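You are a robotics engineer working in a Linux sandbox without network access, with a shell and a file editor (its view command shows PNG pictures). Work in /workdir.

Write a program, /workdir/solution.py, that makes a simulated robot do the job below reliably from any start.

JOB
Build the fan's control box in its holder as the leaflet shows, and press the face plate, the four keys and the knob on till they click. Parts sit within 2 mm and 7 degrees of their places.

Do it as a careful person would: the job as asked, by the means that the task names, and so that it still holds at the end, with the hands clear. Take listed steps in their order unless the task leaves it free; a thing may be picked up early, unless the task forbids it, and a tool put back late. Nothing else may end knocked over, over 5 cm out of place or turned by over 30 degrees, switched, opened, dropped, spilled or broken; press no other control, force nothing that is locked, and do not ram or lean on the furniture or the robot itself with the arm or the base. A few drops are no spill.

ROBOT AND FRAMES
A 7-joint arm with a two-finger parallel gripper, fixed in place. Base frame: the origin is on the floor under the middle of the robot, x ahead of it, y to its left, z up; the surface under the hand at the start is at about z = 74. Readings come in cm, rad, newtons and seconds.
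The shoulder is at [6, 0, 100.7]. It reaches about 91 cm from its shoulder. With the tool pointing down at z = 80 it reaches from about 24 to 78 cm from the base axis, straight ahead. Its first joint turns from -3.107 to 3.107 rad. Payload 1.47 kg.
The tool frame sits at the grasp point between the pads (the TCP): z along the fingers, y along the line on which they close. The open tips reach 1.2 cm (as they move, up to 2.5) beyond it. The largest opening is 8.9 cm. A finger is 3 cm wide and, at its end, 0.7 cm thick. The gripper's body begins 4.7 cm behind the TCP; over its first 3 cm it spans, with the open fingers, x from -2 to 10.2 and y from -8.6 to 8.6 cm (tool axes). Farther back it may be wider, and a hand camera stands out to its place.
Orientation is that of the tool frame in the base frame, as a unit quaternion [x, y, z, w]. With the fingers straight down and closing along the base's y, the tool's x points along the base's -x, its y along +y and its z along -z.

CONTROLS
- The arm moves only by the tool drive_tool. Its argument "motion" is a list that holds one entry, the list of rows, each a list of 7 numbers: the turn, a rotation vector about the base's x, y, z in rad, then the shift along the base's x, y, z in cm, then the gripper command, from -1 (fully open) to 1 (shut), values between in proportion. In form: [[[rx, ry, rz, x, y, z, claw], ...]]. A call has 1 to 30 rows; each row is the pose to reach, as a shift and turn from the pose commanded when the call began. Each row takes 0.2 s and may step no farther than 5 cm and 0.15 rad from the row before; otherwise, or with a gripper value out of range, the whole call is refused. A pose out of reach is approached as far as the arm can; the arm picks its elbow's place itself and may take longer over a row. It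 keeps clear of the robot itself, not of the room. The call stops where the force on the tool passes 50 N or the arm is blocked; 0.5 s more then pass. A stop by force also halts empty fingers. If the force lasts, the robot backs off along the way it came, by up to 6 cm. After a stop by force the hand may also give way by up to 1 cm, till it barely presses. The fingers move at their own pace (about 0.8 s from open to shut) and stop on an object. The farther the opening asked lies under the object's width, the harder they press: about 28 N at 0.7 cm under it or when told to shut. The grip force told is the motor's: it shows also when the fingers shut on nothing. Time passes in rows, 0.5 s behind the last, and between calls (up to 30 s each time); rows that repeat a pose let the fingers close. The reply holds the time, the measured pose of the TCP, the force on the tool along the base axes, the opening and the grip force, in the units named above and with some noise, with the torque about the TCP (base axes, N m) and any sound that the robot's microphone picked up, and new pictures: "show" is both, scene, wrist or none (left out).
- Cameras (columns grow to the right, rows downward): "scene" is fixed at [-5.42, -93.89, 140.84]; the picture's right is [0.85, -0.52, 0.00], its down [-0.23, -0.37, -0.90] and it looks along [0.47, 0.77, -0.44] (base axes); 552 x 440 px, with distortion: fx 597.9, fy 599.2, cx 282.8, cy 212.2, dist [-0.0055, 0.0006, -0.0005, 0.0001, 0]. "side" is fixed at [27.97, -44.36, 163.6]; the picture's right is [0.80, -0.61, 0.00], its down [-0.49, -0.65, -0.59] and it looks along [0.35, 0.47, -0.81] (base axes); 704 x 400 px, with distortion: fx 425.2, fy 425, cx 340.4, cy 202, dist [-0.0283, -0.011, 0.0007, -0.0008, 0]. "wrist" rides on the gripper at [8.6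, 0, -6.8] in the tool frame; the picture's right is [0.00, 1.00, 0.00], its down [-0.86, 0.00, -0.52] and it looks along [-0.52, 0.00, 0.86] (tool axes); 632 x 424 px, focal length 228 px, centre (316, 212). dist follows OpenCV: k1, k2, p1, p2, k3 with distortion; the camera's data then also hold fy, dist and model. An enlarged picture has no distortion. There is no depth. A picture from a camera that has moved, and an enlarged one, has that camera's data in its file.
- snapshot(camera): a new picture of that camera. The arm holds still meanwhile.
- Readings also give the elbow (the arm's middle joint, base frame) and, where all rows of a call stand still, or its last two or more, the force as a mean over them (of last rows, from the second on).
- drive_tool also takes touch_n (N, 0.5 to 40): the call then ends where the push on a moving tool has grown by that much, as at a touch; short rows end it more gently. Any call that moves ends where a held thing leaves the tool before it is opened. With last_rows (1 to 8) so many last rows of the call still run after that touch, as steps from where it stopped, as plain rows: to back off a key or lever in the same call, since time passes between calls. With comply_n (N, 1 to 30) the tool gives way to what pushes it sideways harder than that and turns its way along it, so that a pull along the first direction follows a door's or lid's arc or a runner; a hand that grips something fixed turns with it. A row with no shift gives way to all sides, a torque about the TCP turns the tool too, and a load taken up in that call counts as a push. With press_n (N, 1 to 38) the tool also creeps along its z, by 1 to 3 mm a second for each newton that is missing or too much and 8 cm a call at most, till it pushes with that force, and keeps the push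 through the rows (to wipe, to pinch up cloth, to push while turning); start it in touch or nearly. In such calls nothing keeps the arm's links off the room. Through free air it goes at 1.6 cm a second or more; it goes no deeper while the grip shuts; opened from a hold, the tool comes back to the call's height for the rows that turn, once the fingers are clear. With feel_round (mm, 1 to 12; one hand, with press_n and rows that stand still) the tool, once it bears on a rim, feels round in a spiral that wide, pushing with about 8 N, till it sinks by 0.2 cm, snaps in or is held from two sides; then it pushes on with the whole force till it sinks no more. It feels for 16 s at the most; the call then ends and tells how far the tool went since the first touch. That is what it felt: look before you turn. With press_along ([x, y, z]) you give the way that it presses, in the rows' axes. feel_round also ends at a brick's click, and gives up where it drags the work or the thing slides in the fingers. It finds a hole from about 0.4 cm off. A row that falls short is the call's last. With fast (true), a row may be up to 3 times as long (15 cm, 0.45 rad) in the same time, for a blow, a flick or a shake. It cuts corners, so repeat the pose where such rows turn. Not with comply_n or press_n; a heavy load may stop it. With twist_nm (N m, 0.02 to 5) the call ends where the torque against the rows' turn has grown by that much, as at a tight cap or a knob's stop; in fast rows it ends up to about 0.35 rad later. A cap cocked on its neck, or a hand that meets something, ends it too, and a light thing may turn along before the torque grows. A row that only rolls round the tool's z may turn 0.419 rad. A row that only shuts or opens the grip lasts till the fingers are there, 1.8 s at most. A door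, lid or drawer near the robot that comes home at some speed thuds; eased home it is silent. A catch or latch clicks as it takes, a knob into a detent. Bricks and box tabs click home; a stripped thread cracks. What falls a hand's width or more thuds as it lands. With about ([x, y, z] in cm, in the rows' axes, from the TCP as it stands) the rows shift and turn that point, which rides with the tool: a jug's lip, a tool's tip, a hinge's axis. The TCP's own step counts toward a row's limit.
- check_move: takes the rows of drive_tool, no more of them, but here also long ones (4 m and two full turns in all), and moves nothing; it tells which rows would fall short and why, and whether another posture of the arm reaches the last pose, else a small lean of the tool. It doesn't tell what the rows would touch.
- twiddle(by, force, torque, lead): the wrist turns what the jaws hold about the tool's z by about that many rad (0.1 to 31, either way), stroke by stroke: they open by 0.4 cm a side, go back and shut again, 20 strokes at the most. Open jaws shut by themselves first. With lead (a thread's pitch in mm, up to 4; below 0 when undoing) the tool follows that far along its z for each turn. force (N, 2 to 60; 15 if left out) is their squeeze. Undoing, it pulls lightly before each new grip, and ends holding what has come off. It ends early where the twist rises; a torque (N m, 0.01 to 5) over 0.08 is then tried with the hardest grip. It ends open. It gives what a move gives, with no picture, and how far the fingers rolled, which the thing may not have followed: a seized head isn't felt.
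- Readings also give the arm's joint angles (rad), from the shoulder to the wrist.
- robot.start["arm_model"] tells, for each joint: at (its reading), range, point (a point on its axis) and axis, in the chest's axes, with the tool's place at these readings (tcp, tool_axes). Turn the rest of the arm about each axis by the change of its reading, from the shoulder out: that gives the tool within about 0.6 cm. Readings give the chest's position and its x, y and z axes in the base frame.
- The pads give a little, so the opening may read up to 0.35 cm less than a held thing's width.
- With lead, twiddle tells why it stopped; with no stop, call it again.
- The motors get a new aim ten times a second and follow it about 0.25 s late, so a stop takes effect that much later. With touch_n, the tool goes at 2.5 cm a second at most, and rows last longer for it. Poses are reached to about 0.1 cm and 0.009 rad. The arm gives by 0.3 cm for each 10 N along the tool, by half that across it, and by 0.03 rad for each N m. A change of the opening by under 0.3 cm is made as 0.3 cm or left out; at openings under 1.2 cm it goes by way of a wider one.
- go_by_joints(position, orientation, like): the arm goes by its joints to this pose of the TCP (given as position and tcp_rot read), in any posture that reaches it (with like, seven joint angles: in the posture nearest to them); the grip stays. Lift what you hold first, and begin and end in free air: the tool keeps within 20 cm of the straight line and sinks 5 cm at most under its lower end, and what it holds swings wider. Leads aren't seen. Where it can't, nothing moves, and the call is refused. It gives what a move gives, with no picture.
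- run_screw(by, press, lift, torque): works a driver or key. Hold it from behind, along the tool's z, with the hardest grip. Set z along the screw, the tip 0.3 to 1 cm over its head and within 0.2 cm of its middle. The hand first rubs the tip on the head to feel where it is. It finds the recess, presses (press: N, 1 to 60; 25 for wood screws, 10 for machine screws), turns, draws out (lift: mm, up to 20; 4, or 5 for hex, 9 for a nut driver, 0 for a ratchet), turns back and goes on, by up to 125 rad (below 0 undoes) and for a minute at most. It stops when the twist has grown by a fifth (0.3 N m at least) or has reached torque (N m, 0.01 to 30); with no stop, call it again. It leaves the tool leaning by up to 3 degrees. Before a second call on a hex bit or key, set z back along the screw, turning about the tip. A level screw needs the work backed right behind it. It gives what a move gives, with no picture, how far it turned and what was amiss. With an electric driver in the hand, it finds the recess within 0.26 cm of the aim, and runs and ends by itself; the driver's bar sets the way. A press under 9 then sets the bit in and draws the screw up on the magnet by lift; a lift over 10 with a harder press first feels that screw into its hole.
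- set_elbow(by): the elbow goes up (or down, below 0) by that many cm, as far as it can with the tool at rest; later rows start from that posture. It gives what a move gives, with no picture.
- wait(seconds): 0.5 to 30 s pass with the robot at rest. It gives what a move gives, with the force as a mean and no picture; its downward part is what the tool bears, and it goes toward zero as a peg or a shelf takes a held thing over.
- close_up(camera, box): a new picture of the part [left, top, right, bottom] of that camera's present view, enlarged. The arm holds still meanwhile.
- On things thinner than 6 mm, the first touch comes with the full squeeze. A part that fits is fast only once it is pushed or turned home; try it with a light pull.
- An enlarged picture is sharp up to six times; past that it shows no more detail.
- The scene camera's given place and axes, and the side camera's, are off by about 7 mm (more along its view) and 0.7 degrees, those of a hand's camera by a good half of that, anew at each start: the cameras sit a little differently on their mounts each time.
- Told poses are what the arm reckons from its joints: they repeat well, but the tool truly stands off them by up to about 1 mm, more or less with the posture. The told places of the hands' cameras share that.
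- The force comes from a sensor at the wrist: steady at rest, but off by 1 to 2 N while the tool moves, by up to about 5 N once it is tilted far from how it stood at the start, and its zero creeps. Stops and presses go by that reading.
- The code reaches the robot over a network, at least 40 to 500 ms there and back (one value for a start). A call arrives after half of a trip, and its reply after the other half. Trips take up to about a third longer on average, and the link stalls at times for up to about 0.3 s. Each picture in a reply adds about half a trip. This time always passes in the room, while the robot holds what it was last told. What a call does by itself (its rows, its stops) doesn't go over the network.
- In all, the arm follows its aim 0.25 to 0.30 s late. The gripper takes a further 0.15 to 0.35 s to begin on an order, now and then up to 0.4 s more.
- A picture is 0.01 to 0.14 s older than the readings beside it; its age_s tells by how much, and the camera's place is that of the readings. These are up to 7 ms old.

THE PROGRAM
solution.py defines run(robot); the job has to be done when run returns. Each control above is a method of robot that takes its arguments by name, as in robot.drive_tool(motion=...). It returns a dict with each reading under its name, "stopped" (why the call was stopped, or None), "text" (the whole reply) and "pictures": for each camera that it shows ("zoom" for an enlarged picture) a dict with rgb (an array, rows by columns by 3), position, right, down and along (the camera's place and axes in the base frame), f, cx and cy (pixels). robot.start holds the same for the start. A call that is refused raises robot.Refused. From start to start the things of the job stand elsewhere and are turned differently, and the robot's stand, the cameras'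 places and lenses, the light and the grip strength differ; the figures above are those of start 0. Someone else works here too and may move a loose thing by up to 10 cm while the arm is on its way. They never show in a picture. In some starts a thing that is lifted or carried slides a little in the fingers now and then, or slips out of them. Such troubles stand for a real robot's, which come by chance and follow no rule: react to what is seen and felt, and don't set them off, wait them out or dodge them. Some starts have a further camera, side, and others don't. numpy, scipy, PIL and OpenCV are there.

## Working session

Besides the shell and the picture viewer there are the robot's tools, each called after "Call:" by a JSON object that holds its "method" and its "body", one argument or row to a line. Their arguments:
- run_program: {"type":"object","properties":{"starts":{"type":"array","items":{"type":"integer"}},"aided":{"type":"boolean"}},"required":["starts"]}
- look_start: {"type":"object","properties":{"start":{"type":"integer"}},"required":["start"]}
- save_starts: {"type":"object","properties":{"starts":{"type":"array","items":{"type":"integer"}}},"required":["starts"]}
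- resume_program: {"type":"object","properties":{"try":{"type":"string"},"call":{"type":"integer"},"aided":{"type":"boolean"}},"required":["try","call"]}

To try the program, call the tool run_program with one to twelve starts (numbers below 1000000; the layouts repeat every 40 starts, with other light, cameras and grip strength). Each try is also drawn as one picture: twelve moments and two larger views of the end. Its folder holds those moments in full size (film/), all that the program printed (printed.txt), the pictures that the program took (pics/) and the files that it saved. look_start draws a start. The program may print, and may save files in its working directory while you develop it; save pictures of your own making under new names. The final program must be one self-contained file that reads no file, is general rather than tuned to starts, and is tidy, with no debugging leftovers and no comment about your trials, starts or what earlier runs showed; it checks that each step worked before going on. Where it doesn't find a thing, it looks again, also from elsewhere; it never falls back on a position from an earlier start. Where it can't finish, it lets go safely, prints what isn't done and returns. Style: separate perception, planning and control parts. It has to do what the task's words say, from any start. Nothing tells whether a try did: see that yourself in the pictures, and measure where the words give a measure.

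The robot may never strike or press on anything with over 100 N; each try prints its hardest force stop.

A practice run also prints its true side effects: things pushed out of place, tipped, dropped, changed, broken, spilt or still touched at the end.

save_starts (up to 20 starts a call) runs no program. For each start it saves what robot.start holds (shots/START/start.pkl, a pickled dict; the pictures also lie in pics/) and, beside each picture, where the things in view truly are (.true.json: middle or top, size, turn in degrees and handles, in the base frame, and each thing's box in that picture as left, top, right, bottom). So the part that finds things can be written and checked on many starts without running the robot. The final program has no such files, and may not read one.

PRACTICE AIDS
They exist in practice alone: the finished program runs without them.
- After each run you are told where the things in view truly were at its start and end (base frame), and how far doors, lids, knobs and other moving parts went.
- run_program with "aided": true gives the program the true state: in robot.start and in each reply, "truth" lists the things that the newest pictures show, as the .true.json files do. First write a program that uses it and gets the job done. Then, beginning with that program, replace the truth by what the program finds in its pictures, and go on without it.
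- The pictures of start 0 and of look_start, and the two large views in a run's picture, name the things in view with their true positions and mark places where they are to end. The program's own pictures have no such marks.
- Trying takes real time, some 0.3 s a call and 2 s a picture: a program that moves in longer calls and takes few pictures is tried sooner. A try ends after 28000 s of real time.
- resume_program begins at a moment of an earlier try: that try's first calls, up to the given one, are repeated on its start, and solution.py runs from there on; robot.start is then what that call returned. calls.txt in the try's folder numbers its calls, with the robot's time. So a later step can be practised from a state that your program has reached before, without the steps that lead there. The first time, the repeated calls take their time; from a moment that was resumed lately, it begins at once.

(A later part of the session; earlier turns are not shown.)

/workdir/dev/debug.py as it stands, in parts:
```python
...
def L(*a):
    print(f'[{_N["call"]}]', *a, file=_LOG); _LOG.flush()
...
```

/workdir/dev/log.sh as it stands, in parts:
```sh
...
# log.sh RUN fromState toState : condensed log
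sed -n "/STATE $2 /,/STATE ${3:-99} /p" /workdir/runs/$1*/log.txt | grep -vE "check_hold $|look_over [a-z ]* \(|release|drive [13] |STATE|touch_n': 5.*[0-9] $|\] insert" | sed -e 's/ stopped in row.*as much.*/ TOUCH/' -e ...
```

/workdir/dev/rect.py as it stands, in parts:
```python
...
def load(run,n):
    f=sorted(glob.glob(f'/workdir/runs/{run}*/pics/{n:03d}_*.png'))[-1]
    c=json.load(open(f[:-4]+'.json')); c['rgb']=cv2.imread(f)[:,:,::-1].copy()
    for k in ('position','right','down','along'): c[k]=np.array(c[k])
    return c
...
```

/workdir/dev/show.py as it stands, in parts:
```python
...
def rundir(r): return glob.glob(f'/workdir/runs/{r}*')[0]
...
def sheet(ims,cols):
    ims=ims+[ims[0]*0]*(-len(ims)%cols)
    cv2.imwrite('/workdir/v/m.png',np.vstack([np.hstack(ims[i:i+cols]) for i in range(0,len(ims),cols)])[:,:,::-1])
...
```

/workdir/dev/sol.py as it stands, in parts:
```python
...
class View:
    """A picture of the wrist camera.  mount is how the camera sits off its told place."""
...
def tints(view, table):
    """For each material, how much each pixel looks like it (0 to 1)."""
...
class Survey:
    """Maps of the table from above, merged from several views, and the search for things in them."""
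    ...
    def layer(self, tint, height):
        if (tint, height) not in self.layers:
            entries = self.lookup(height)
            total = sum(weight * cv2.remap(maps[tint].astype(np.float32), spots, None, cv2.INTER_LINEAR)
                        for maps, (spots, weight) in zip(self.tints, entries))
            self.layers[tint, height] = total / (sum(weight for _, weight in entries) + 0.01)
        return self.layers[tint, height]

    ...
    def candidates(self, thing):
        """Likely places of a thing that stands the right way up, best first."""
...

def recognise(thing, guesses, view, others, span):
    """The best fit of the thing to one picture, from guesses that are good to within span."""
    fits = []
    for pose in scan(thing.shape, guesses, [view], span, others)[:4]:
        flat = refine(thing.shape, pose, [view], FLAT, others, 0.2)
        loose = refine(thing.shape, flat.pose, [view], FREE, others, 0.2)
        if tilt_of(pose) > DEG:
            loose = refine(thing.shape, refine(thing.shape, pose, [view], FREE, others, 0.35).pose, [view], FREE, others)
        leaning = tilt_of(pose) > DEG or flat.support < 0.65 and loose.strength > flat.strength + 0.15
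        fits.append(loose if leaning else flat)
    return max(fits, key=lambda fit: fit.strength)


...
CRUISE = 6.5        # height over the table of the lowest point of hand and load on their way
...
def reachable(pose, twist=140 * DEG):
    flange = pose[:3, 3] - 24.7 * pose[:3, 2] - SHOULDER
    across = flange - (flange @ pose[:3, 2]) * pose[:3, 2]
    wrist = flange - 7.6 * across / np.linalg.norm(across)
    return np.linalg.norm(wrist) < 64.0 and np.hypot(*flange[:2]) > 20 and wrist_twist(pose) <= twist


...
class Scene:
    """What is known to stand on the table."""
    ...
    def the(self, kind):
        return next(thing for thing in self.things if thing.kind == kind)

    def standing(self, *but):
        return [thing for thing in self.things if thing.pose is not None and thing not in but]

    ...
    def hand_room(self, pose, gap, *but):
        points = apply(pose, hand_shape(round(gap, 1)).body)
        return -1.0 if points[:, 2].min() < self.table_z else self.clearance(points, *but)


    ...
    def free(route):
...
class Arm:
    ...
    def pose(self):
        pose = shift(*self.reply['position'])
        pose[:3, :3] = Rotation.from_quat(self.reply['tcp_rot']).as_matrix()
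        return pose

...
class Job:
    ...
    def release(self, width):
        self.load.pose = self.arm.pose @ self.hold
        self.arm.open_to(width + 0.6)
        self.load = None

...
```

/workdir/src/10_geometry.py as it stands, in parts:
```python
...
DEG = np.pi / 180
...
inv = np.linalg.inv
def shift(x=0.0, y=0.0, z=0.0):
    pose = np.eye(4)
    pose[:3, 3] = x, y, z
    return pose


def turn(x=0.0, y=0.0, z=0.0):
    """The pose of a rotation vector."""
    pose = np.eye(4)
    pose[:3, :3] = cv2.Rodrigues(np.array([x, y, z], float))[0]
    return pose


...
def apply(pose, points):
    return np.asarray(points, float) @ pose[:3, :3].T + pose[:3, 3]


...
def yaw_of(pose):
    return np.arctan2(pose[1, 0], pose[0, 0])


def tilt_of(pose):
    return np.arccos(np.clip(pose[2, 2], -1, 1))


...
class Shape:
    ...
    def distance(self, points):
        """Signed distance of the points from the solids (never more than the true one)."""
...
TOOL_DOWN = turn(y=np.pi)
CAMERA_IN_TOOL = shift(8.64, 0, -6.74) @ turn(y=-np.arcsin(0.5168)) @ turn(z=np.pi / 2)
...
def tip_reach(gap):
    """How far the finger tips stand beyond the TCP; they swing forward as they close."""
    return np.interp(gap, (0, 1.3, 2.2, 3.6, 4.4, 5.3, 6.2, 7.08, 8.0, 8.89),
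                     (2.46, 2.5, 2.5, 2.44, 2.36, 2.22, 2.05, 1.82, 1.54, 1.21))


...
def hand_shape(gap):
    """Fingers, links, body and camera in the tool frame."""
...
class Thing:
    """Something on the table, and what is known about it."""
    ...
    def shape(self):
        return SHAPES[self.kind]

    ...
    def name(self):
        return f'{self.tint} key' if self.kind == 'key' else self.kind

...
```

Call:
{"method": "run_program", "body": {
  "starts": [1,2,5,6,7,8,9,10,11,12,13,14],
  "aided": true
}}

```text
start 1: the program ran to its end; ended at 1014 s after 451 calls; force stops 0; side effects: none; picture: runs/019_start1/film.png
truly, at the start (base frame, cm): cream switch case middle [36.6, 26.4, 74.8], turned 91.0 degrees; black key stem middle [74.5, 7.9, 76.0], turned 78.0 degrees; black key stem middle [65.5, -11.5, 76.0], turned -69.0 degrees; black key stem middle [43.8, -18.6, 76.0], turned 21.0 degrees; black key stem middle [63.7, -17.7, 76.0], turned -57.0 degrees; orange pilot lamp middle [64.9, -6.6, 75.7], turned 2.0 degrees; steel latch bar middle [63.9, 4.2, 74.2], turned -95.0 degrees; copper speed contact middle [58.5, -9.0, 75.5], turned -90.0 degrees; copper speed contact middle [58.5, -12.0, 75.5], turned -90.0 degrees; copper speed contact middle [58.5, -15.0, 75.5], turned -90.0 degrees; brass contact rail middle [58.5, -22.3, 75.5], turned -90.0 degrees; clockwork timer middle [46.3, 4.3, 76.1], turned 61.0 degrees; grey face plate middle [68.6, 22.9, 74.8], turned -58.0 degrees; red push key middle [42.6, -7.0, 74.7], turned -127.0 degrees; white push key middle [42.4, -23.1, 74.7], turned 103.0 degrees; yellow push key middle [70.3, -15.6, 74.7], turned -45.0 degrees
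truly, at the end (base frame, cm): cream switch case middle [56.1, 7.9, 75.8], turned -90.0 degrees; black key stem middle [56.1, 14.6, 77.4], turned 89.0 degrees; black key stem middle [56.1, 9.7, 77.4], turned -2.0 degrees; black key stem middle [56.1, 7.3, 77.4], turned 179.0 degrees; black key stem middle [56.1, 12.2, 77.4], turned 90.0 degrees; orange pilot lamp middle [56.0, 5.5, 77.1], turned 85.0 degrees; steel latch bar middle [56.1, 10.9, 76.8], turned 90.0 degrees; copper speed contact middle [54.3, 7.3, 76.5], turned -90.0 degrees; copper speed contact middle [54.2, 9.7, 76.5], turned -90.0 degrees; copper speed contact middle [54.3, 12.2, 76.5], turned -90.0 degrees; brass contact rail middle [57.8, 10.9, 76.5], turned 90.0 degrees; clockwork timer middle [56.1, 2.1, 77.4], turned 139.0 degrees; grey face plate middle [56.1, 7.9, 77.5], turned -91.0 degrees; red push key middle [56.1, 14.5, 79.4], turned -91.0 degrees; white push key middle [56.1, 12.1, 79.4], turned -90.0 degrees; yellow push key middle [56.1, 9.7, 79.4], turned 90.0 degrees

start 2: the program did not end by itself; ended at 67 s after 29 calls; force stops 0; side effects: none; picture: runs/019_start2/film.png
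truly, at the start (base frame, cm): cream switch case middle [45.7, 29.5, 74.8], turned -172.0 degrees; black key stem middle [66.5, 27.5, 76.0], turned 46.0 degrees; black key stem middle [54.1, -19.2, 76.0], turned 97.0 degrees; black key stem middle [66.3, 11.3, 76.0], turned -113.0 degrees; black key stem middle [46.6, 4.7, 76.0], turned -166.0 degrees; orange pilot lamp middle [64.5, -2.5, 75.7], turned -135.0 degrees; steel latch bar middle [73.2, 8.0, 74.2], turned -98.0 degrees; copper speed contact middle [58.5, -4.0, 75.5], turned -90.0 degrees; copper speed contact middle [58.5, -7.0, 75.5], turned -90.0 degrees; copper speed contact middle [58.5, -10.0, 75.5], turned -90.0 degrees; brass contact rail middle [58.5, -17.3, 75.5], turned -90.0 degrees; clockwork timer middle [41.0, 3.1, 76.1], turned -32.0 degrees; grey face plate middle [60.1, 47.9, 74.8], turned 92.0 degrees; red push key middle [49.0, 0.4, 74.7], turned 76.0 degrees; white push key middle [64.1, -14.3, 74.7], turned 20.0 degrees; yellow push key middle [55.2, -26.7, 74.7], turned -60.0 degrees
truly, at the end (base frame, cm): cream switch case middle [45.7, 29.5, 74.8], turned -172.0 degrees; black key stem middle [66.5, 27.5, 76.0], turned 46.0 degrees; black key stem middle [54.1, -19.2, 76.0], turned 97.0 degrees; black key stem middle [66.3, 11.3, 76.0], turned -113.0 degrees; black key stem middle [46.6, 4.7, 76.0], turned -166.0 degrees; orange pilot lamp middle [64.5, -2.5, 75.7], turned -135.0 degrees; steel latch bar middle [73.2, 8.0, 74.2], turned -98.0 degrees; copper speed contact middle [58.5, -4.0, 75.5], turned -90.0 degrees; copper speed contact middle [58.5, -7.0, 75.5], turned -90.0 degrees; copper speed contact middle [58.5, -10.0, 75.5], turned -90.0 degrees; brass contact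 rail middle [58.5, -17.3, 75.5], turned -90.0 degrees; clockwork timer middle [41.0, 3.1, 76.1], turned -32.0 degrees; grey face plate middle [60.1, 47.9, 74.8], turned 92.0 degrees; red push key middle [49.0, 0.4, 74.7], turned 76.0 degrees; white push key middle [64.1, -14.3, 74.7], turned 20.0 degrees; yellow push key middle [55.2, -26.7, 74.7], turned -60.0 degrees

start 5: the simulator could not run this start; take another

start 6: the simulator could not run this start; take another

start 7: the program ran to its end; ended at 626 s after 260 calls; force stops 0; side effects: keys rail is still touched; picture: runs/019_start7/film.png
truly, at the start (base frame, cm): cream switch case middle [52.0, 40.4, 74.8], turned -65.0 degrees; black key stem middle [68.6, -25.6, 76.0], turned 115.0 degrees; black key stem middle [68.7, -10.8, 76.0], turned 69.0 degrees; black key stem middle [88.7, -17.9, 76.0], turned 84.0 degrees; black key stem middle [56.6, -5.9, 76.0], turned -106.0 degrees; orange pilot lamp middle [69.3, -19.5, 75.7], turned 117.0 degrees; steel latch bar middle [76.8, -2.9, 74.2], turned -93.0 degrees; copper speed contact middle [63.5, -9.0, 75.5], turned -90.0 degrees; copper speed contact middle [63.5, -12.0, 75.5], turned -90.0 degrees; copper speed contact middle [63.5, -15.0, 75.5], turned -90.0 degrees; brass contact rail middle [63.5, -22.3, 75.5], turned -90.0 degrees; clockwork timer middle [50.7, 5.0, 76.1], turned 74.0 degrees; grey face plate middle [65.1, 34.1, 74.8], turned -86.0 degrees; red push key middle [39.4, -7.4, 74.7], turned 44.0 degrees; white push key middle [70.9, 4.2, 74.8], turned 24.0 degrees; yellow push key middle [68.7, -29.7, 74.7], turned 155.0 degrees
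truly, at the end (base frame, cm): cream switch case middle [61.0, 8.1, 75.8], turned -90.0 degrees; black key stem middle [61.0, 12.3, 77.4], turned -89.0 degrees; black key stem middle [61.0, 7.4, 77.4], turned -180.0 degrees; black key stem middle [61.0, 14.7, 77.4], turned -180.0 degrees; black key stem middle [61.0, 9.8, 77.4], turned 0.0 degrees; orange pilot lamp middle [69.3, -19.5, 75.7], turned 117.0 degrees; steel latch bar middle [76.8, -2.9, 74.2], turned -93.0 degrees; copper speed contact middle [59.2, 7.4, 76.5], turned -91.0 degrees; copper speed contact middle [59.2, 9.8, 76.5], turned -90.0 degrees; copper speed contact middle [59.2, 12.3, 76.5], turned -90.0 degrees; brass contact rail middle [62.6, 10.6, 80.4], turned 91.0 degrees; clockwork timer middle [50.7, 5.0, 76.1], turned 74.0 degrees; grey face plate middle [65.1, 34.1, 74.8], turned -86.0 degrees; red push key middle [39.4, -7.4, 74.7], turned 44.0 degrees; white push key middle [70.9, 4.2, 74.8], turned 24.0 degrees; yellow push key middle [68.7, -29.7, 74.7], turned 155.0 degrees
SKIP bar the bar is out of reach
SKIP rail the rail does not go in
es not have enough dimensions (has 0, gufunc core with signature (n?,k),(k,m?)->(n?,m?) requires 1)

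start 8: the simulator could not run this start; take another

start 9: the simulator could not run this start; take another

start 10: the simulator could not run this start; take another

start 11: the simulator could not run this start; take another

start 12: the simulator could not run this start; take another

start 13: the simulator could not run this start; take another

start 14: the program ran to its end; ended at 1068 s after 485 calls; force stops 0; side effects: keys red is still touched; picture: runs/019_start14/film.png
truly, at the start (base frame, cm): cream switch case middle [46.2, 5.1, 74.8], turned -121.0 degrees; black key stem middle [89.1, -17.1, 76.0], turned 63.0 degrees; black key stem middle [80.9, -0.3, 76.0], turned -17.0 degrees; black key stem middle [57.4, -22.1, 76.0], turned -59.0 degrees; black key stem middle [58.4, 12.3, 76.0], turned -55.0 degrees; orange pilot lamp middle [70.6, -19.5, 75.7], turned 117.0 degrees; steel latch bar middle [74.5, 6.5, 74.2], turned -104.0 degrees; copper speed contact middle [68.5, -9.0, 75.5], turned -90.0 degrees; copper speed contact middle [68.5, -12.0, 75.5], turned -90.0 degrees; copper speed contact middle [68.5, -15.0, 75.5], turned -90.0 degrees; brass contact rail middle [68.5, -22.3, 75.5], turned -90.0 degrees; clockwork timer middle [58.3, 6.8, 76.1], turned -58.0 degrees; grey face plate middle [70.9, 30.1, 74.8], turned -33.0 degrees; red push key middle [53.7, -36.7, 74.7], turned 51.0 degrees; white push key middle [73.9, -10.7, 74.7], turned -115.0 degrees; yellow push key middle [83.6, -19.7, 74.7], turned -106.0 degrees
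truly, at the end (base frame, cm): cream switch case middle [66.1, 8.0, 75.8], turned -90.0 degrees; black key stem middle [66.3, 14.6, 77.7], turned 180.0 degrees; black key stem middle [66.2, 12.1, 77.5], turned 90.0 degrees; black key stem middle [66.2, 9.8, 77.4], turned 90.0 degrees; black key stem middle [66.1, 7.3, 77.4], turned 0.0 degrees; orange pilot lamp middle [66.1, 5.5, 77.1], turned -121.0 degrees; steel latch bar middle [66.2, 11.0, 76.8], turned -90.0 degrees; copper speed contact middle [64.2, 7.4, 76.5], turned -90.0 degrees; copper speed contact middle [64.2, 9.8, 76.5], turned -90.0 degrees; copper speed contact middle [64.3, 12.2, 76.5], turned -90.0 degrees; brass contact rail middle [67.9, 11.0, 76.5], turned -90.0 degrees; clockwork timer middle [66.1, 2.2, 77.4], turned 14.0 degrees; grey face plate middle [66.2, 7.9, 77.4], turned -91.0 degrees; red push key middle [66.3, 14.4, 83.2], turned 88.0 degrees; white push key middle [67.0, 13.3, 79.3], turned -50.0 degrees; yellow push key middle [66.1, 8.5, 79.3], turned -23.0 degrees
SKIP key the white key did not click
SKIP key the red key does not go in
es not have enough dimensions (has 0, gufunc core with signature (n?,k),(k,m?)->(n?,m?) requires 1)
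```

```bash
cd /workdir; free -g | head -2; nproc; df -h /workdir | tail -1; du -sh runs; cat /sys/fs/cgroup/memory.max /sys/fs/cgroup/memory.peak /sys/fs/cgroup/memory.events 2>/dev/null; ls runs | grep 019; tail -3 runs/019_start2/log.txt | cut -c1-200; cat runs/019_start2/printed.txt | tail -3; ls runs/019_start5 2>/dev/null
```

```text
               total        used        free      shared  buff/cache   available
Mem:               3           0           3           0           0           3
2
/dev/vda        252G  2.1G   80G   3% /
610M	runs
019_start1
019_start10
019_start11
019_start12
019_start13
019_start14
019_start2
019_start5
019_start6
019_start7
019_start8
019_start9
[27]   fit#45 sight_holder holder v[27] (56.395,11.983,72.706|90.27 t-0.9,0.0) s0.89/0.89
[27]   fit#46 sight_holder holder v[27] (56.395,11.975,72.703|90.28 t-0.7,0.0) s0.89/0.89
[27]   fit#47 sight_holder holder v[27] (56.395,11.983,72.706|90.27 t-0.9,0.0) s0.89/0.89
log.txt
pics
printed.txt
solution.py
```

```bash
cd /workdir && sed -n '/build_in steel/,/STATE 10/p' runs/019_start7/log.txt | grep -vE "drive [13] |contact|check_hold $" | cut -c1-150 | head -24;  sed -n '/build_in yellow rail/,$p' runs/019_start7/log.txt | grep -vE "check_hold $" | sed -e 's/ stopped in row.*as much.*/ TOUCH/' | cut -c1-150 | head -24
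```

```text
[177] build_in steel bar x-3.0
[177] bring_near bar
[177]  ! bring_near Stuck the bar is out of reach
[177]  ! build_in Stuck the bar is out of reach
[182]    drive 9 {'touch_n': 5} [62.36, -9.08, 79.72]  F [-0.2, -0.2, -0.3] gap 1.88 
[185]    drive 7 {'touch_n': 3} [62.38, -9.08, 78.32]  F [-0.1, -0.2, -0.6] gap 1.88 
[190]    drive 10 {'touch_n': 5} [58.18, 7.45, 80.94]  F [-0.1, 0.0, -0.6] gap 1.2 
[191]   fit#259 locate_base case v[191] (61.032,8.038,74.989|-90.06) s0.86/0.86
[193]    drive 13 {'touch_n': 6} [58.12, 7.42, 79.33]  F [-0.6, -0.1, 0.2] gap 1.2 stopped in row 12: the force on the tool changed by as much as was 
[193] release 1.19
[195] STATE 7 call 195 cpu 120 t 494.0
[200]    drive 9 {'touch_n': 5} [62.39, -12.12, 79.78]  F [-0.1, -0.4, -0.7] gap 1.8 
[203]    drive 7 {'touch_n': 3} [62.39, -12.07, 78.31]  F [0.2, -0.1, -0.6] gap 1.8 
[208]    drive 10 {'touch_n': 5} [58.12, 9.87, 80.83]  F [-0.2, -0.1, -0.6] gap 1.2 
[209]   fit#265 locate_base case v[209] (61.022,8.041,74.988|-89.96) s0.79/0.78
[211]    drive 13 {'touch_n': 6} [58.02, 9.81, 79.29]  F [-0.2, 0.0, 0.0] gap 1.2 stopped in row 12: the force on the tool changed by as much as was a
[211] release 1.19
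[213] STATE 8 call 213 cpu 121 t 530.9
[218]    drive 9 {'touch_n': 5} [62.35, -15.11, 79.75]  F [-0.1, -0.4, -0.5] gap 2.6 
[221]    drive 7 {'touch_n': 3} [62.37, -15.01, 78.29]  F [0.1, -0.2, -0.7] gap 2.6 
[226]    drive 10 {'touch_n': 5} [58.07, 12.18, 80.85]  F [-0.1, -0.2, -0.5] gap 1.2 
[227]   fit#271 locate_base case v[227] (60.919,8.028,74.989|-89.99) s0.80/0.80
[229]    drive 13 {'touch_n': 6} [58.05, 12.29, 79.25]  F [-1.8, -0.4, 4.8] gap 1.2 
[229] release 1.19
[231] build_in yellow rail x-3.0
[231] pick rail grasp(-5.100,0.000,4.172|180.00) w0.4 o1.8
[232]    drive 1  [57.95, 12.28, 82.88]  F [0.1, 0.1, -0.6] gap 1.8 
[232] look_over rail (63.504,-17.281,78.539|90.00)
[234]   fit#272 look_over rail v[234] (63.804,-22.732,74.367|-88.83) s0.52/0.46
[236]    drive 9 {'touch_n': 5} [63.53, -17.24, 79.82]  F [0.0, -0.1, -0.5] gap 1.8 
[237]   fit#273 pinpoint rail v[234, 237] (63.725,-22.787,74.180|-89.35 t0.1,1.2) s0.61/0.59
[237]   fit#274 pinpoint rail v[234, 237] (63.797,-22.789,74.367|-88.80) s0.56/0.56
[238]    drive 3  [63.72, -17.7, 79.73] [0.712, -0.702, -0.001, 0.0] F [-0.1, -0.1, -0.8] gap 1.8 
[239]    drive 6 {'touch_n': 3} [63.73, -17.7, 78.62]  F [0.0, -0.1, -0.4] gap 1.8 
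[240]    drive 1  [63.63, -17.71, 78.62]  F [-1.4, 0.0, -0.1] gap 0.45 
[241]   fit#275 pick rail v[241] (-5.086,0.005,-4.246|179.80 t-0.0,0.1) s0.85/0.83
[242] insert yellow rail x-3.0 grasp(-5.100,0.000,4.172|180.00) w0.4 o1.8
[244]    drive 3  [62.65, 5.95, 84.74] [0.706, 0.708, -0.003, 0.001] F [-0.1, -0.3, -1.2] gap 0.4 
[245]    drive 10 {'touch_n': 5} [62.7, 5.95, 80.82]  F [-0.1, -0.1, -1.2] gap 0.4 
[246]    TRUTH brass contact rail off(tool) [-0.44  0.01 -0.07] yaw 90.0 tilt 3
[246]   fit#276 check_hold rail v[246] (-5.124,-0.012,-4.235|179.83) s0.77/0.77
[246]   fit#277 locate_base case v[246] (60.957,8.064,74.989|-90.11) s0.74/0.73
[247]    drive 3  [62.72, 5.95, 80.64] [0.706, 0.708, 0.0, -0.001] F [-0.2, -0.2, -1.0] gap 0.4 
[248]    drive 11 {'touch_n': 6} [62.81, 5.96, 80.52]  F [-0.3, -0.4, -0.5] gap 0.4 TOUCH
[249]    drive 3  [62.56, 5.97, 80.79] [0.706, 0.708, 0.0, 0.001] F [-0.2, -0.2, -1.3] gap 0.4 
[250]    TRUTH brass contact rail off(tool) [-0.45  0.04 -0.01] yaw 90.0 tilt 1
[250]   fit#278 check_hold rail v[250] (-5.061,-0.021,-4.258|179.78 t-0.0,-0.1) s0.83/0.83
[250]   fit#279 locate_base case v[250] (60.926,8.075,74.989|-90.00) s0.72/0.72
```

```bash
cd /workdir && dmesg 2>/dev/null | grep -i -E "oom|killed" | tail -3; sed -n '1,/STATE 0/p' runs/019_start7/log.txt | grep -E "recognise|mount|inspect (True|False)" | paste -sd' ' | sed -e 's/\[[0-9]*\] *= inspect True/\n/g' -e 's/\[[0-9]*\] *//g' -e 's/recognise//g' | cut -c1-330; grep -E "STATE" runs/019_start7/log.txt | cut -d' ' -f3,7 | paste -sd,
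```

```text
mount [-0.175 -0.096 -0.034] [-0.0144 -0.0031  0.0034] table 73.98733120340458 fit#78  contact rack (63.504,-17.581,73.987|90.00) s1.00/1.00 
 fit#86  spare rack (56.983,-17.080,73.987|89.97) s0.94/0.94 
 fit#94  case (51.991,40.388,73.987|-64.75) s0.86/0.86 
 fit#102  plate (65.123,34.023,73.988|-86.27) s0.98/0.98 
 fit#110  timer (50.742,5.022,73.987|6.21) s0.75/0.74 
 fit#112  bar (76.826,-2.941,73.987|86.62) s0.81/0.81 
 fit#120  knob (43.417,3.989,73.988|1.08) s0.98/0.98 
 fit#128  block (72.537,-0.569,73.987|89.90) s0.58/0.57 
 fit#137  blue key (51.889,-1.164,73.960|-172.18 t-0.3,-4.4) s0.99/0.99 
 fit#140  yellow key (68.717,-29.740,73.987|155.26) s0.68/0.68 
 fit#148  white key (70.910,4.181,73.987|23.57) s0.67/0.67 fit#165  white key (71.066,4.055,74.085|24.02 t-6.4,-7.6) s0.97/0.97 
 fit#174  red key (39.354,-7.418,73.987|43.53) s0.68/0.68 
 fit#180  stem (68.704,-10.824,73.987|69.12) s1.00/1.00 
 fit#186  stem (56.623,-5.903,73.987|73.94) s1.00/1.00 
 fit#194  stem (68.581,-25.685,73.987|24.98) s0.98/0.98 
 fit#202  stem (88.730,-17.966,73.987|84.23) s1.00/1.00 
 fit#210  lamp (69.363,-19.511,73.987|2.22) s1.00/1.00 

0 108,1 110,2 110,3 111,4 112,5 113,7 120,8 121,9 121
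```

```bash
cd /workdir && grep -E "build_in |TRUTH|check_hold .*v\[|locate_base|touch_n': (6|30|40)| ! |set_down|mount" runs/019_start14/log.txt | sed -e 's/ stopped in row.*as much.*got/ TOUCH/' -e "s/{'touch_n': \([0-9.]*\)}/T\1/" -e 's/  */ /g' | cut -c1-120 | sed -n '1,32p;68,110p'
```

```text
[33] mount [ 0.394 -0.094 -0.741] [-0.0017 0.0062 -0.0062] table 73.98248118548405
[68] build_in cream case x0.0
[82] TRUTH cream switch case off(tool) [ 0.03 -0.01 -0.02] yaw -90.0 tilt 0
[82] fit#200 check_hold case v[82] (-0.080,-0.041,-3.014|-0.53 t0.0,0.2) s0.70/0.70
[82] fit#201 locate_base holder v[82] (65.947,7.961,73.983|-90.46) s0.76/0.76
[85] drive 12 T6 [66.0, 7.91, 78.05] F [0.1, 0.0, 0.7] gap 5.79 TOUCH
[87] build_in black stem x0.6
[101] TRUTH black key stem off(tool) [ 0.02 -0.04 -0.06] yaw 0.0 tilt 0
[101] fit#206 check_hold stem v[101] (0.151,0.028,-4.756|180.00 t-0.1,-0.2) s0.95/0.93
[101] fit#207 locate_base case v[101] (65.978,7.948,74.983|-90.80) s0.83/0.82
[104] drive 15 T6 [65.99, 7.46, 80.14] F [0.1, 0.1, 0.9] gap 1.01 TOUCH
[106] build_in black stem x-1.8
[120] TRUTH black key stem off(tool) [-0.06 0. -0.04] yaw 89.0 tilt 0
[120] fit#212 check_hold stem v[120] (0.115,-0.032,-4.765|-90.04 t0.0,-0.2) s0.91/0.91
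[120] fit#213 locate_base case v[120] (65.978,7.982,74.983|-90.67) s0.79/0.78
[122] drive 15 T6 [66.09, 9.83, 80.2] F [-1.7, -0.7, 5.7] gap 1.01 
[124] build_in black stem x-4.2
[135] set_down grasp(0.000,0.099,3.019|90.00 t-15.0,0.0) w1.0 o2.4
[156] TRUTH black key stem off(tool) [ 0.01 0.02 -0. ] yaw 89.0 tilt 1
[156] fit#230 check_hold stem v[156] (0.098,0.027,-4.645|-90.00 t-0.0,-0.3) s0.84/0.79
[156] fit#231 locate_base case v[156] (65.981,7.940,74.983|-90.54) s0.82/0.81
[158] drive 15 T6 [66.02, 12.2, 80.07] F [-1.5, 0.0, 5.6] gap 1.01 
[160] build_in black stem x-6.6
[171] set_down grasp(0.000,1.029,5.602|90.00 t-45.0,0.0) w1.0 o1.7
[192] TRUTH black key stem off(tool) [ 0.12 0.02 -0.01] yaw 180.0 tilt 0
[192] fit#248 check_hold stem v[192] (0.002,0.031,-4.787|0.00 t-0.1,0.1) s0.93/0.91
[192] fit#249 locate_base case v[192] (65.946,7.904,74.983|-90.57) s0.71/0.69
[194] drive 15 T6 [66.05, 14.5, 80.12] F [-1.7, -0.2, 5.5] gap 1.01 
[196] build_in steel bar x-3.0
[210] TRUTH steel latch bar off(tool) [ 0.02 0.02 -0.04] yaw -90.0 tilt 0
[210] fit#254 check_hold bar v[210] (-0.052,-0.020,-2.603|179.52 t-0.0,-0.3) s0.76/0.76
[210] fit#255 locate_base case v[210] (65.966,7.959,74.983|-90.67) s0.79/0.78
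[340] fit#297 check_hold plate v[340] (-1.539,-0.038,-2.531|179.68) s0.92/0.92
[342] drive 26 T6 [66.11, 9.37, 79.26] F [-0.5, 0.7, 0.4] gap 5.79 TOUCH
[349] drive 28 T30 [68.22, 8.41, 80.73] F [-2.4, 0.2, 2.4] gap 0.0 TOUCH heard: snap
[350] build_in blue key x0.6
[361] set_down grasp(-0.513,0.000,2.992|180.00 t-0.0,-35.0) w2.6 o4.0
[382] fit#314 check_hold key v[382] (0.397,0.017,-2.983|179.93 t0.0,-0.7) s0.89/0.89
[382] fit#315 locate_base plate v[382] (65.910,7.919,76.584|-91.37) s0.95/0.93
[384] drive 12 T6 [65.95, 7.8, 81.71] F [-0.8, 0.4, 0.8] gap 2.6 TOUCH
[389] drive 28 T30 [65.98, 7.3, 82.54] F [-1.8, 0.5, 2.7] gap 0.0 TOUCH heard: snap
[390] build_in yellow key x-1.8
[401] set_down grasp(0.000,0.006,2.982|90.00 t-25.0,0.0) w2.0 o3.4
[423] TRUTH yellow push key off(tool) [-0.03 0.06 -0.03] yaw 89.0 tilt 0
[423] fit#332 check_hold key v[423] (0.392,-0.022,-2.947|-0.00 t0.0,-1.7) s0.69/0.69
[423] fit#333 locate_base plate v[423] (66.006,7.917,76.585|-91.29) s0.81/0.81
[425] drive 12 T6 [66.14, 10.11, 81.69] F [-0.7, 0.7, 0.7] gap 2.6 TOUCH
[430] drive 28 T30 [66.07, 9.77, 82.52] F [-2.1, 0.3, 2.6] gap 0.0 TOUCH heard: snap
[431] build_in white key x-4.2
[445] TRUTH white push key off(tool) [ 0.02 -0.05 -0.04] yaw -91.0 tilt 0
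[445] fit#338 check_hold key v[445] (0.438,0.019,-3.008|179.94 t0.0,-0.2) s0.96/0.95
[445] fit#339 locate_base plate v[445] (66.001,7.876,76.586|-91.28) s0.96/0.96
[447] drive 12 T6 [66.13, 12.55, 81.76] F [-0.7, 0.4, 0.5] gap 2.6 TOUCH
[452] drive 28 T30 [66.12, 12.08, 82.65] F [-2.4, -0.1, 3.4] gap 0.0 TOUCH
[454] drive 23 T40 [66.12, 12.08, 82.6] F [-17.5, -5.1, 32.5] gap 0.0 
[455] ! press Stuck the white key did not click
[455] ! build_in Stuck the white key did not click
[455] build_in red key x-6.6
[470] TRUTH red push key off(tool) [ 0.04 -0.07 0.02] yaw 89.0 tilt 0
[470] fit#344 check_hold key v[470] (0.396,0.010,-3.024|179.99 t-0.0,-0.2) s0.96/0.96
[470] fit#345 locate_base plate v[470] (66.257,7.856,76.586|-92.12) s0.88/0.86
[473] drive 16 T6 [66.56, 15.01, 83.37] F [-0.2, 0.8, 0.7] gap 2.6 TOUCH
[475] TRUTH red push key off(tool) [ 0.02 -0.01 0.02] yaw 88.0 tilt 0
[475] fit#346 check_hold key v[475] (0.440,0.023,-3.069|179.96 t0.0,0.2) s0.98/0.98
[475] fit#347 locate_base plate v[475] (66.244,7.837,76.586|-91.93) s0.97/0.95
[477] drive 16 T6 [66.54, 14.95, 83.33] F [-1.3, 0.8, 1.3] gap 2.6 TOUCH
[479] TRUTH red push key off(tool) [ 0.03 -0.01 0.02] yaw 88.0 tilt 0
[479] fit#348 check_hold key v[479] (0.400,0.023,-3.087|179.99 t-0.0,-0.2) s0.98/0.98
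[479] fit#349 locate_base plate v[479] (66.254,7.861,76.586|-91.96) s0.90/0.89
[481] drive 15 T6 [66.52, 14.87, 83.34] F [-0.2, 1.1, 0.8] gap 2.6 TOUCH
[483] TRUTH red push key off(tool) [ 0.04 -0.09 -0.03] yaw 88.0 tilt 0
[483] fit#350 check_hold key v[483] (0.400,0.012,-2.988|179.96 t0.0,-0.1) s0.95/0.95
[483] fit#351 locate_base plate v[483] (66.236,7.835,76.586|-91.97) s0.94/0.92
[484] ! insert Stuck the red key does not go in
[484] ! build_in Stuck the red key does not go in
```

```bash
cd /workdir && python3 dev/show.py 019_start14 c=2 s=600 p=10 333 339r 339 345r; grep -E "^\[(44[5-9]|45[0-5])\]" runs/019_start14/log.txt | cut -c1-140
```

```text
[445]    TRUTH white push key off(tool) [ 0.02 -0.05 -0.04] yaw -91.0 tilt 0
[445] check_hold 
[445]   fit#338 check_hold key v[445] (0.438,0.019,-3.008|179.94 t0.0,-0.2) s0.96/0.95
[445]   fit#339 locate_base plate v[445] (66.001,7.876,76.586|-91.28) s0.96/0.96
[446]    drive 3  [66.06, 12.5, 82.75] [0.715, 0.699, 0.003, -0.001] F [-0.6, 0.3, -0.5] gap 2.6 
[447]    drive 12 {'touch_n': 6} [66.13, 12.55, 81.76]  F [-0.7, 0.4, 0.5] gap 2.6 stopped in row 11: the force on the tool changed by as mu
[447] release 2.6
[448]    drive 1  [66.13, 12.55, 81.75]  F [-0.5, 0.6, -0.4] gap 3.19  heard: snap
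[449] press white key x-4.2 white key
[450]    drive 1  [66.14, 12.56, 85.4]  F [-0.6, 0.6, -0.7] gap 0.0 
[452]    drive 28 {'touch_n': 30} [66.12, 12.08, 82.65]  F [-2.4, -0.1, 3.4] gap 0.0 stopped in row 26: the force on the tool changed by as 
[453]    drive 3  [66.06, 12.04, 83.0] [1.0, -0.014, 0.0, 0.001] F [-0.5, 0.6, -0.5] gap 0.0 
[454]    drive 23 {'touch_n': 40} [66.12, 12.08, 82.6]  F [-17.5, -5.1, 32.5] gap 0.0 
[455]    drive 3  [66.11, 12.09, 82.61] [1.0, -0.012, -0.001, 0.0] F [-14.3, -3.8, 26.4] gap 0.0 
[455]  ! press Stuck the white key did not click
[455]  ! build_in Stuck the white key did not click
[455] build_in red key x-6.6
[455] pick red key grasp(0.400,-0.000,3.033|180.00) w2.6 o4.0
```

View /workdir/v/m.png

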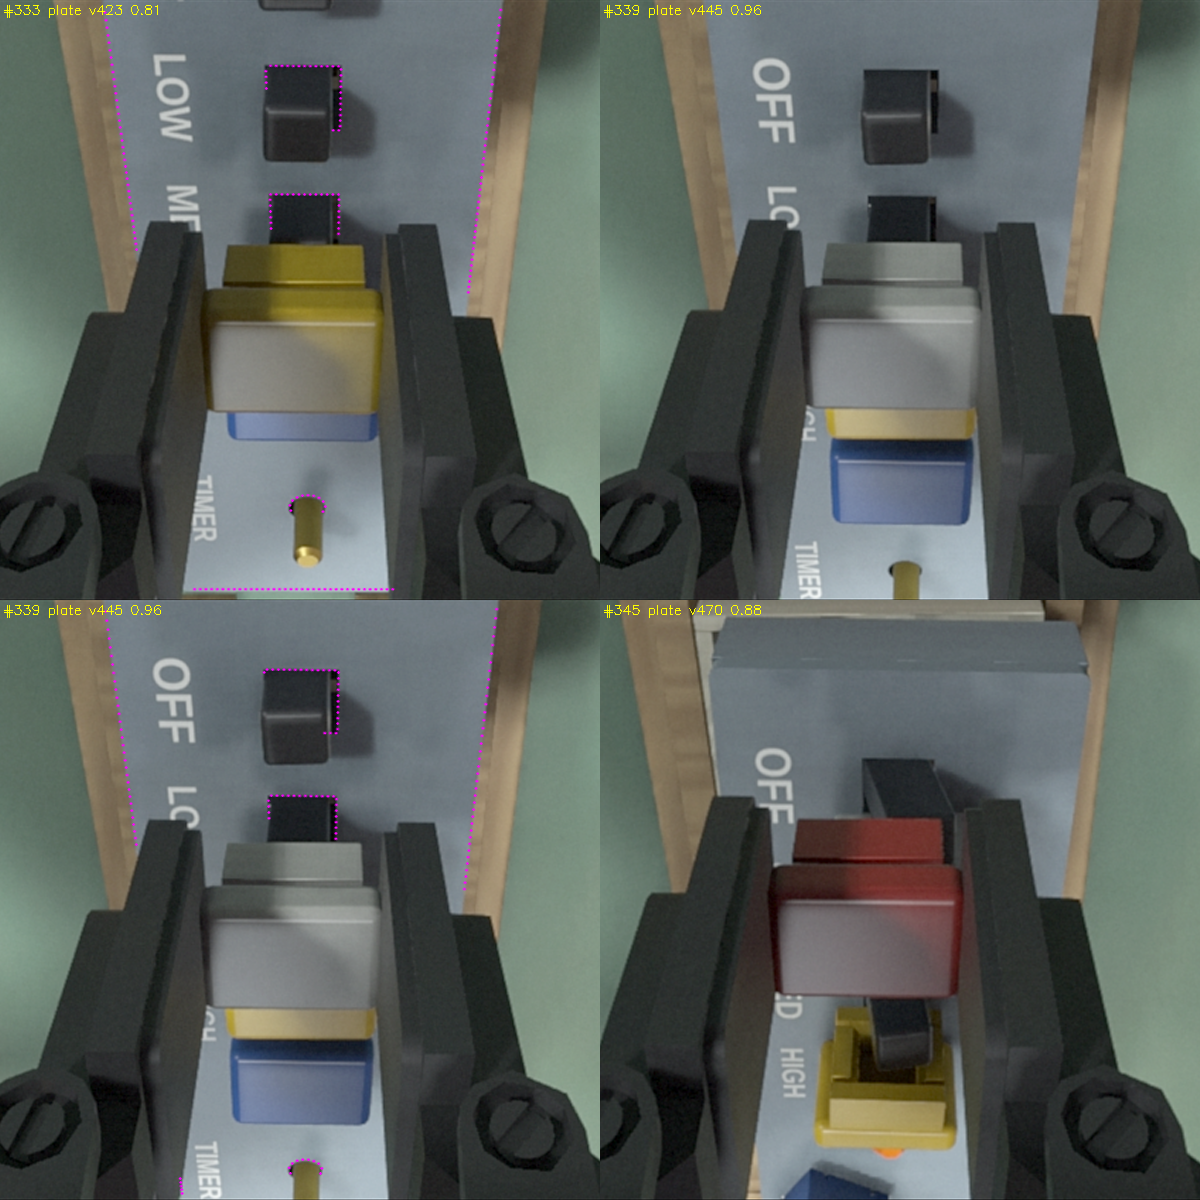

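```bash
cd /workdir
python3 dev/show.py 019_start7 c=3 s=420 p=30 272r 272 274:1r 274:1 275 276; cd dev; cat > t1.py <<'E'
from show import *
import resource,time
d=rundir('019_start7'); st=pickle.load(open(d+'/state05.pkl','rb')); sc=Scene(st['z']); sc.things=[Thing(**t) for t in st['things']]
th=sc.the('bar'); print(sc.the('leaflet').pose[:3,3],yaw_of(sc.the('leaflet').pose)/DEG)
for yaw in (0,np.pi):
    p=th.pose@shift(0,0,.04+tip_reach(2))@turn(z=yaw)@TOOL_DOWN
    print(reachable(p),reachable(shift(z=CRUISE)@p),[(t.name,round(t.shape.distance(apply(inv(t.pose)@p,hand_shape(3.4).body)).min(),2)) for t in sc.standing(th) if np.linalg.norm(t.centre-th.centre)<20][:3],sc.hand_room(p,3.4,th),apply(p,hand_shape(3.4).body)[:,2].min()-sc.table_z, tilt_of(th.pose)/DEG)
print(resource.getrusage(0).ru_maxrss//1024)
V=[]
for f in sorted(glob.glob(d+'/pics/*wrist.png'))[1:10]:
    c=json.load(open(f[:-4]+'.json')); c['rgb']=cv2.imread(f)[:,:,::-1].copy(); v=View(c,np.eye(4),.6,np.eye(4)); v.tool=v.told@inv(CAMERA_IN_TOOL); V.append(v)
t=time.time(); S=Survey(V,st['table'],74,sc.the('leaflet').pose); print(resource.getrusage(0).ru_maxrss//1024,time.time()-t,[m.dtype.name[5:] for m in S.tints[0].values()])
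for t in sc.things:
    if t.kind in('stem','key','lamp','case','plate','timer','bar','knob'): S.candidates(t)
print(resource.getrusage(0).ru_maxrss//1024,len(S.lookups))
E
python3 t1.py
```

```text
[81.        12.5       73.9873312] -90.0
True True [('holder', np.float64(6.4)), ('contact rack', np.float64(7.95)), ('contact', np.float64(8.55))] -0.8014636813184999 0.09151653092077083 0.0003725418584039575
True True [('holder', np.float64(6.4)), ('contact rack', np.float64(7.95)), ('contact', np.float64(8.55))] -0.8014636813184999 0.09151653092077083 0.0003725418584039575
94
295 0.7415201663970947 ['32', '32', '32', '32', '32', '32', '32', '32', '32', '32', '32', '32', '32', '32']
443 6
```

View /workdir/v/m.png

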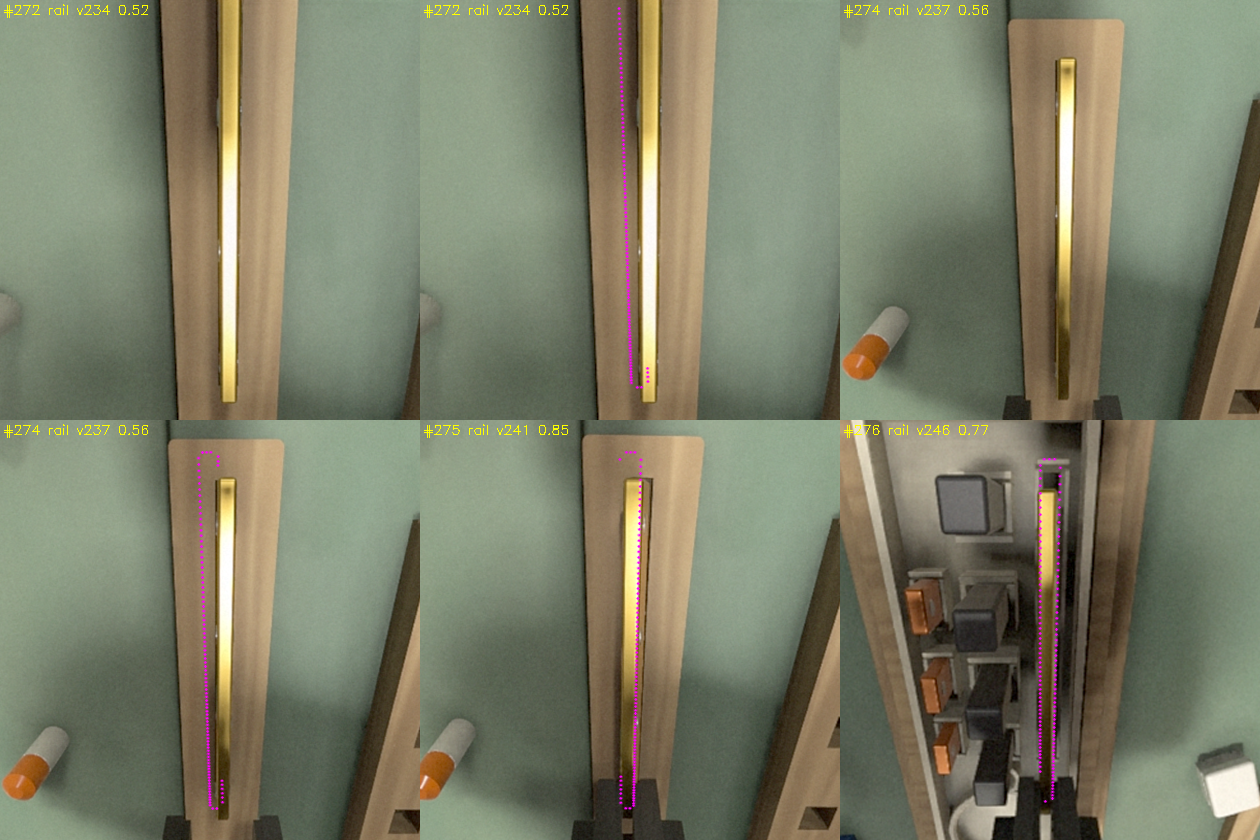

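```bash
cd /workdir/dev; cat > t1.py <<'E'
from show import *
for r in ('017','018_start2','018_start3','018_start4','018_start5','018_start6','019_start1','019_start7','019_start14'):
    d=rundir(r); st=pickle.load(open(d+'/state00.pkl','rb')); sc=Scene(st['z']); sc.things=[Thing(**t) for t in st['things']]
    print(r,np.round(sc.the('leaflet').pose[:2,3]-sc.the('holder').pose[:2,3],1),round(yaw_of(sc.the('leaflet').pose)/DEG),end=' | ')
d=rundir('019_start7'); st=pickle.load(open(d+'/state00.pkl','rb'))
V=[]
for f in sorted(glob.glob(d+'/pics/*wrist.png'))[1:10]:
    c=json.load(open(f[:-4]+'.json')); c['rgb']=cv2.imread(f)[:,:,::-1].copy(); v=View(c,np.eye(4),.6,st['mount']); v.tool=v.told@inv(CAMERA_IN_TOOL); V.append(v)
S=Survey(V,st['table'],74); L=S.layer('paper',0)[::-1,::-1]; L=cv2.cvtColor((L*255).clip(0,255).astype('u1'),cv2.COLOR_GRAY2RGB); L[...,0]=(S.free[::-1,::-1]*100).astype('u1')|L[...,0]
sheet([V[6].rgb,cv2.resize(L,(632,424))],2)
E
python3 t1.py
```

```text
017 [22.4  1.5] -90 | 018_start2 [21.7 -6.5] -93 | 018_start3 [22.6 -0. ] -90 | 018_start4 [22.8 -0. ] -90 | 018_start5 [22.7  0.2] -90 | 018_start6 [23.3 -1.2] -90 | 019_start1 [22.7  0.1] -90 | 019_start7 [20.   4.5] -90 | 019_start14 [22.8  0.1] -90 | 
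```

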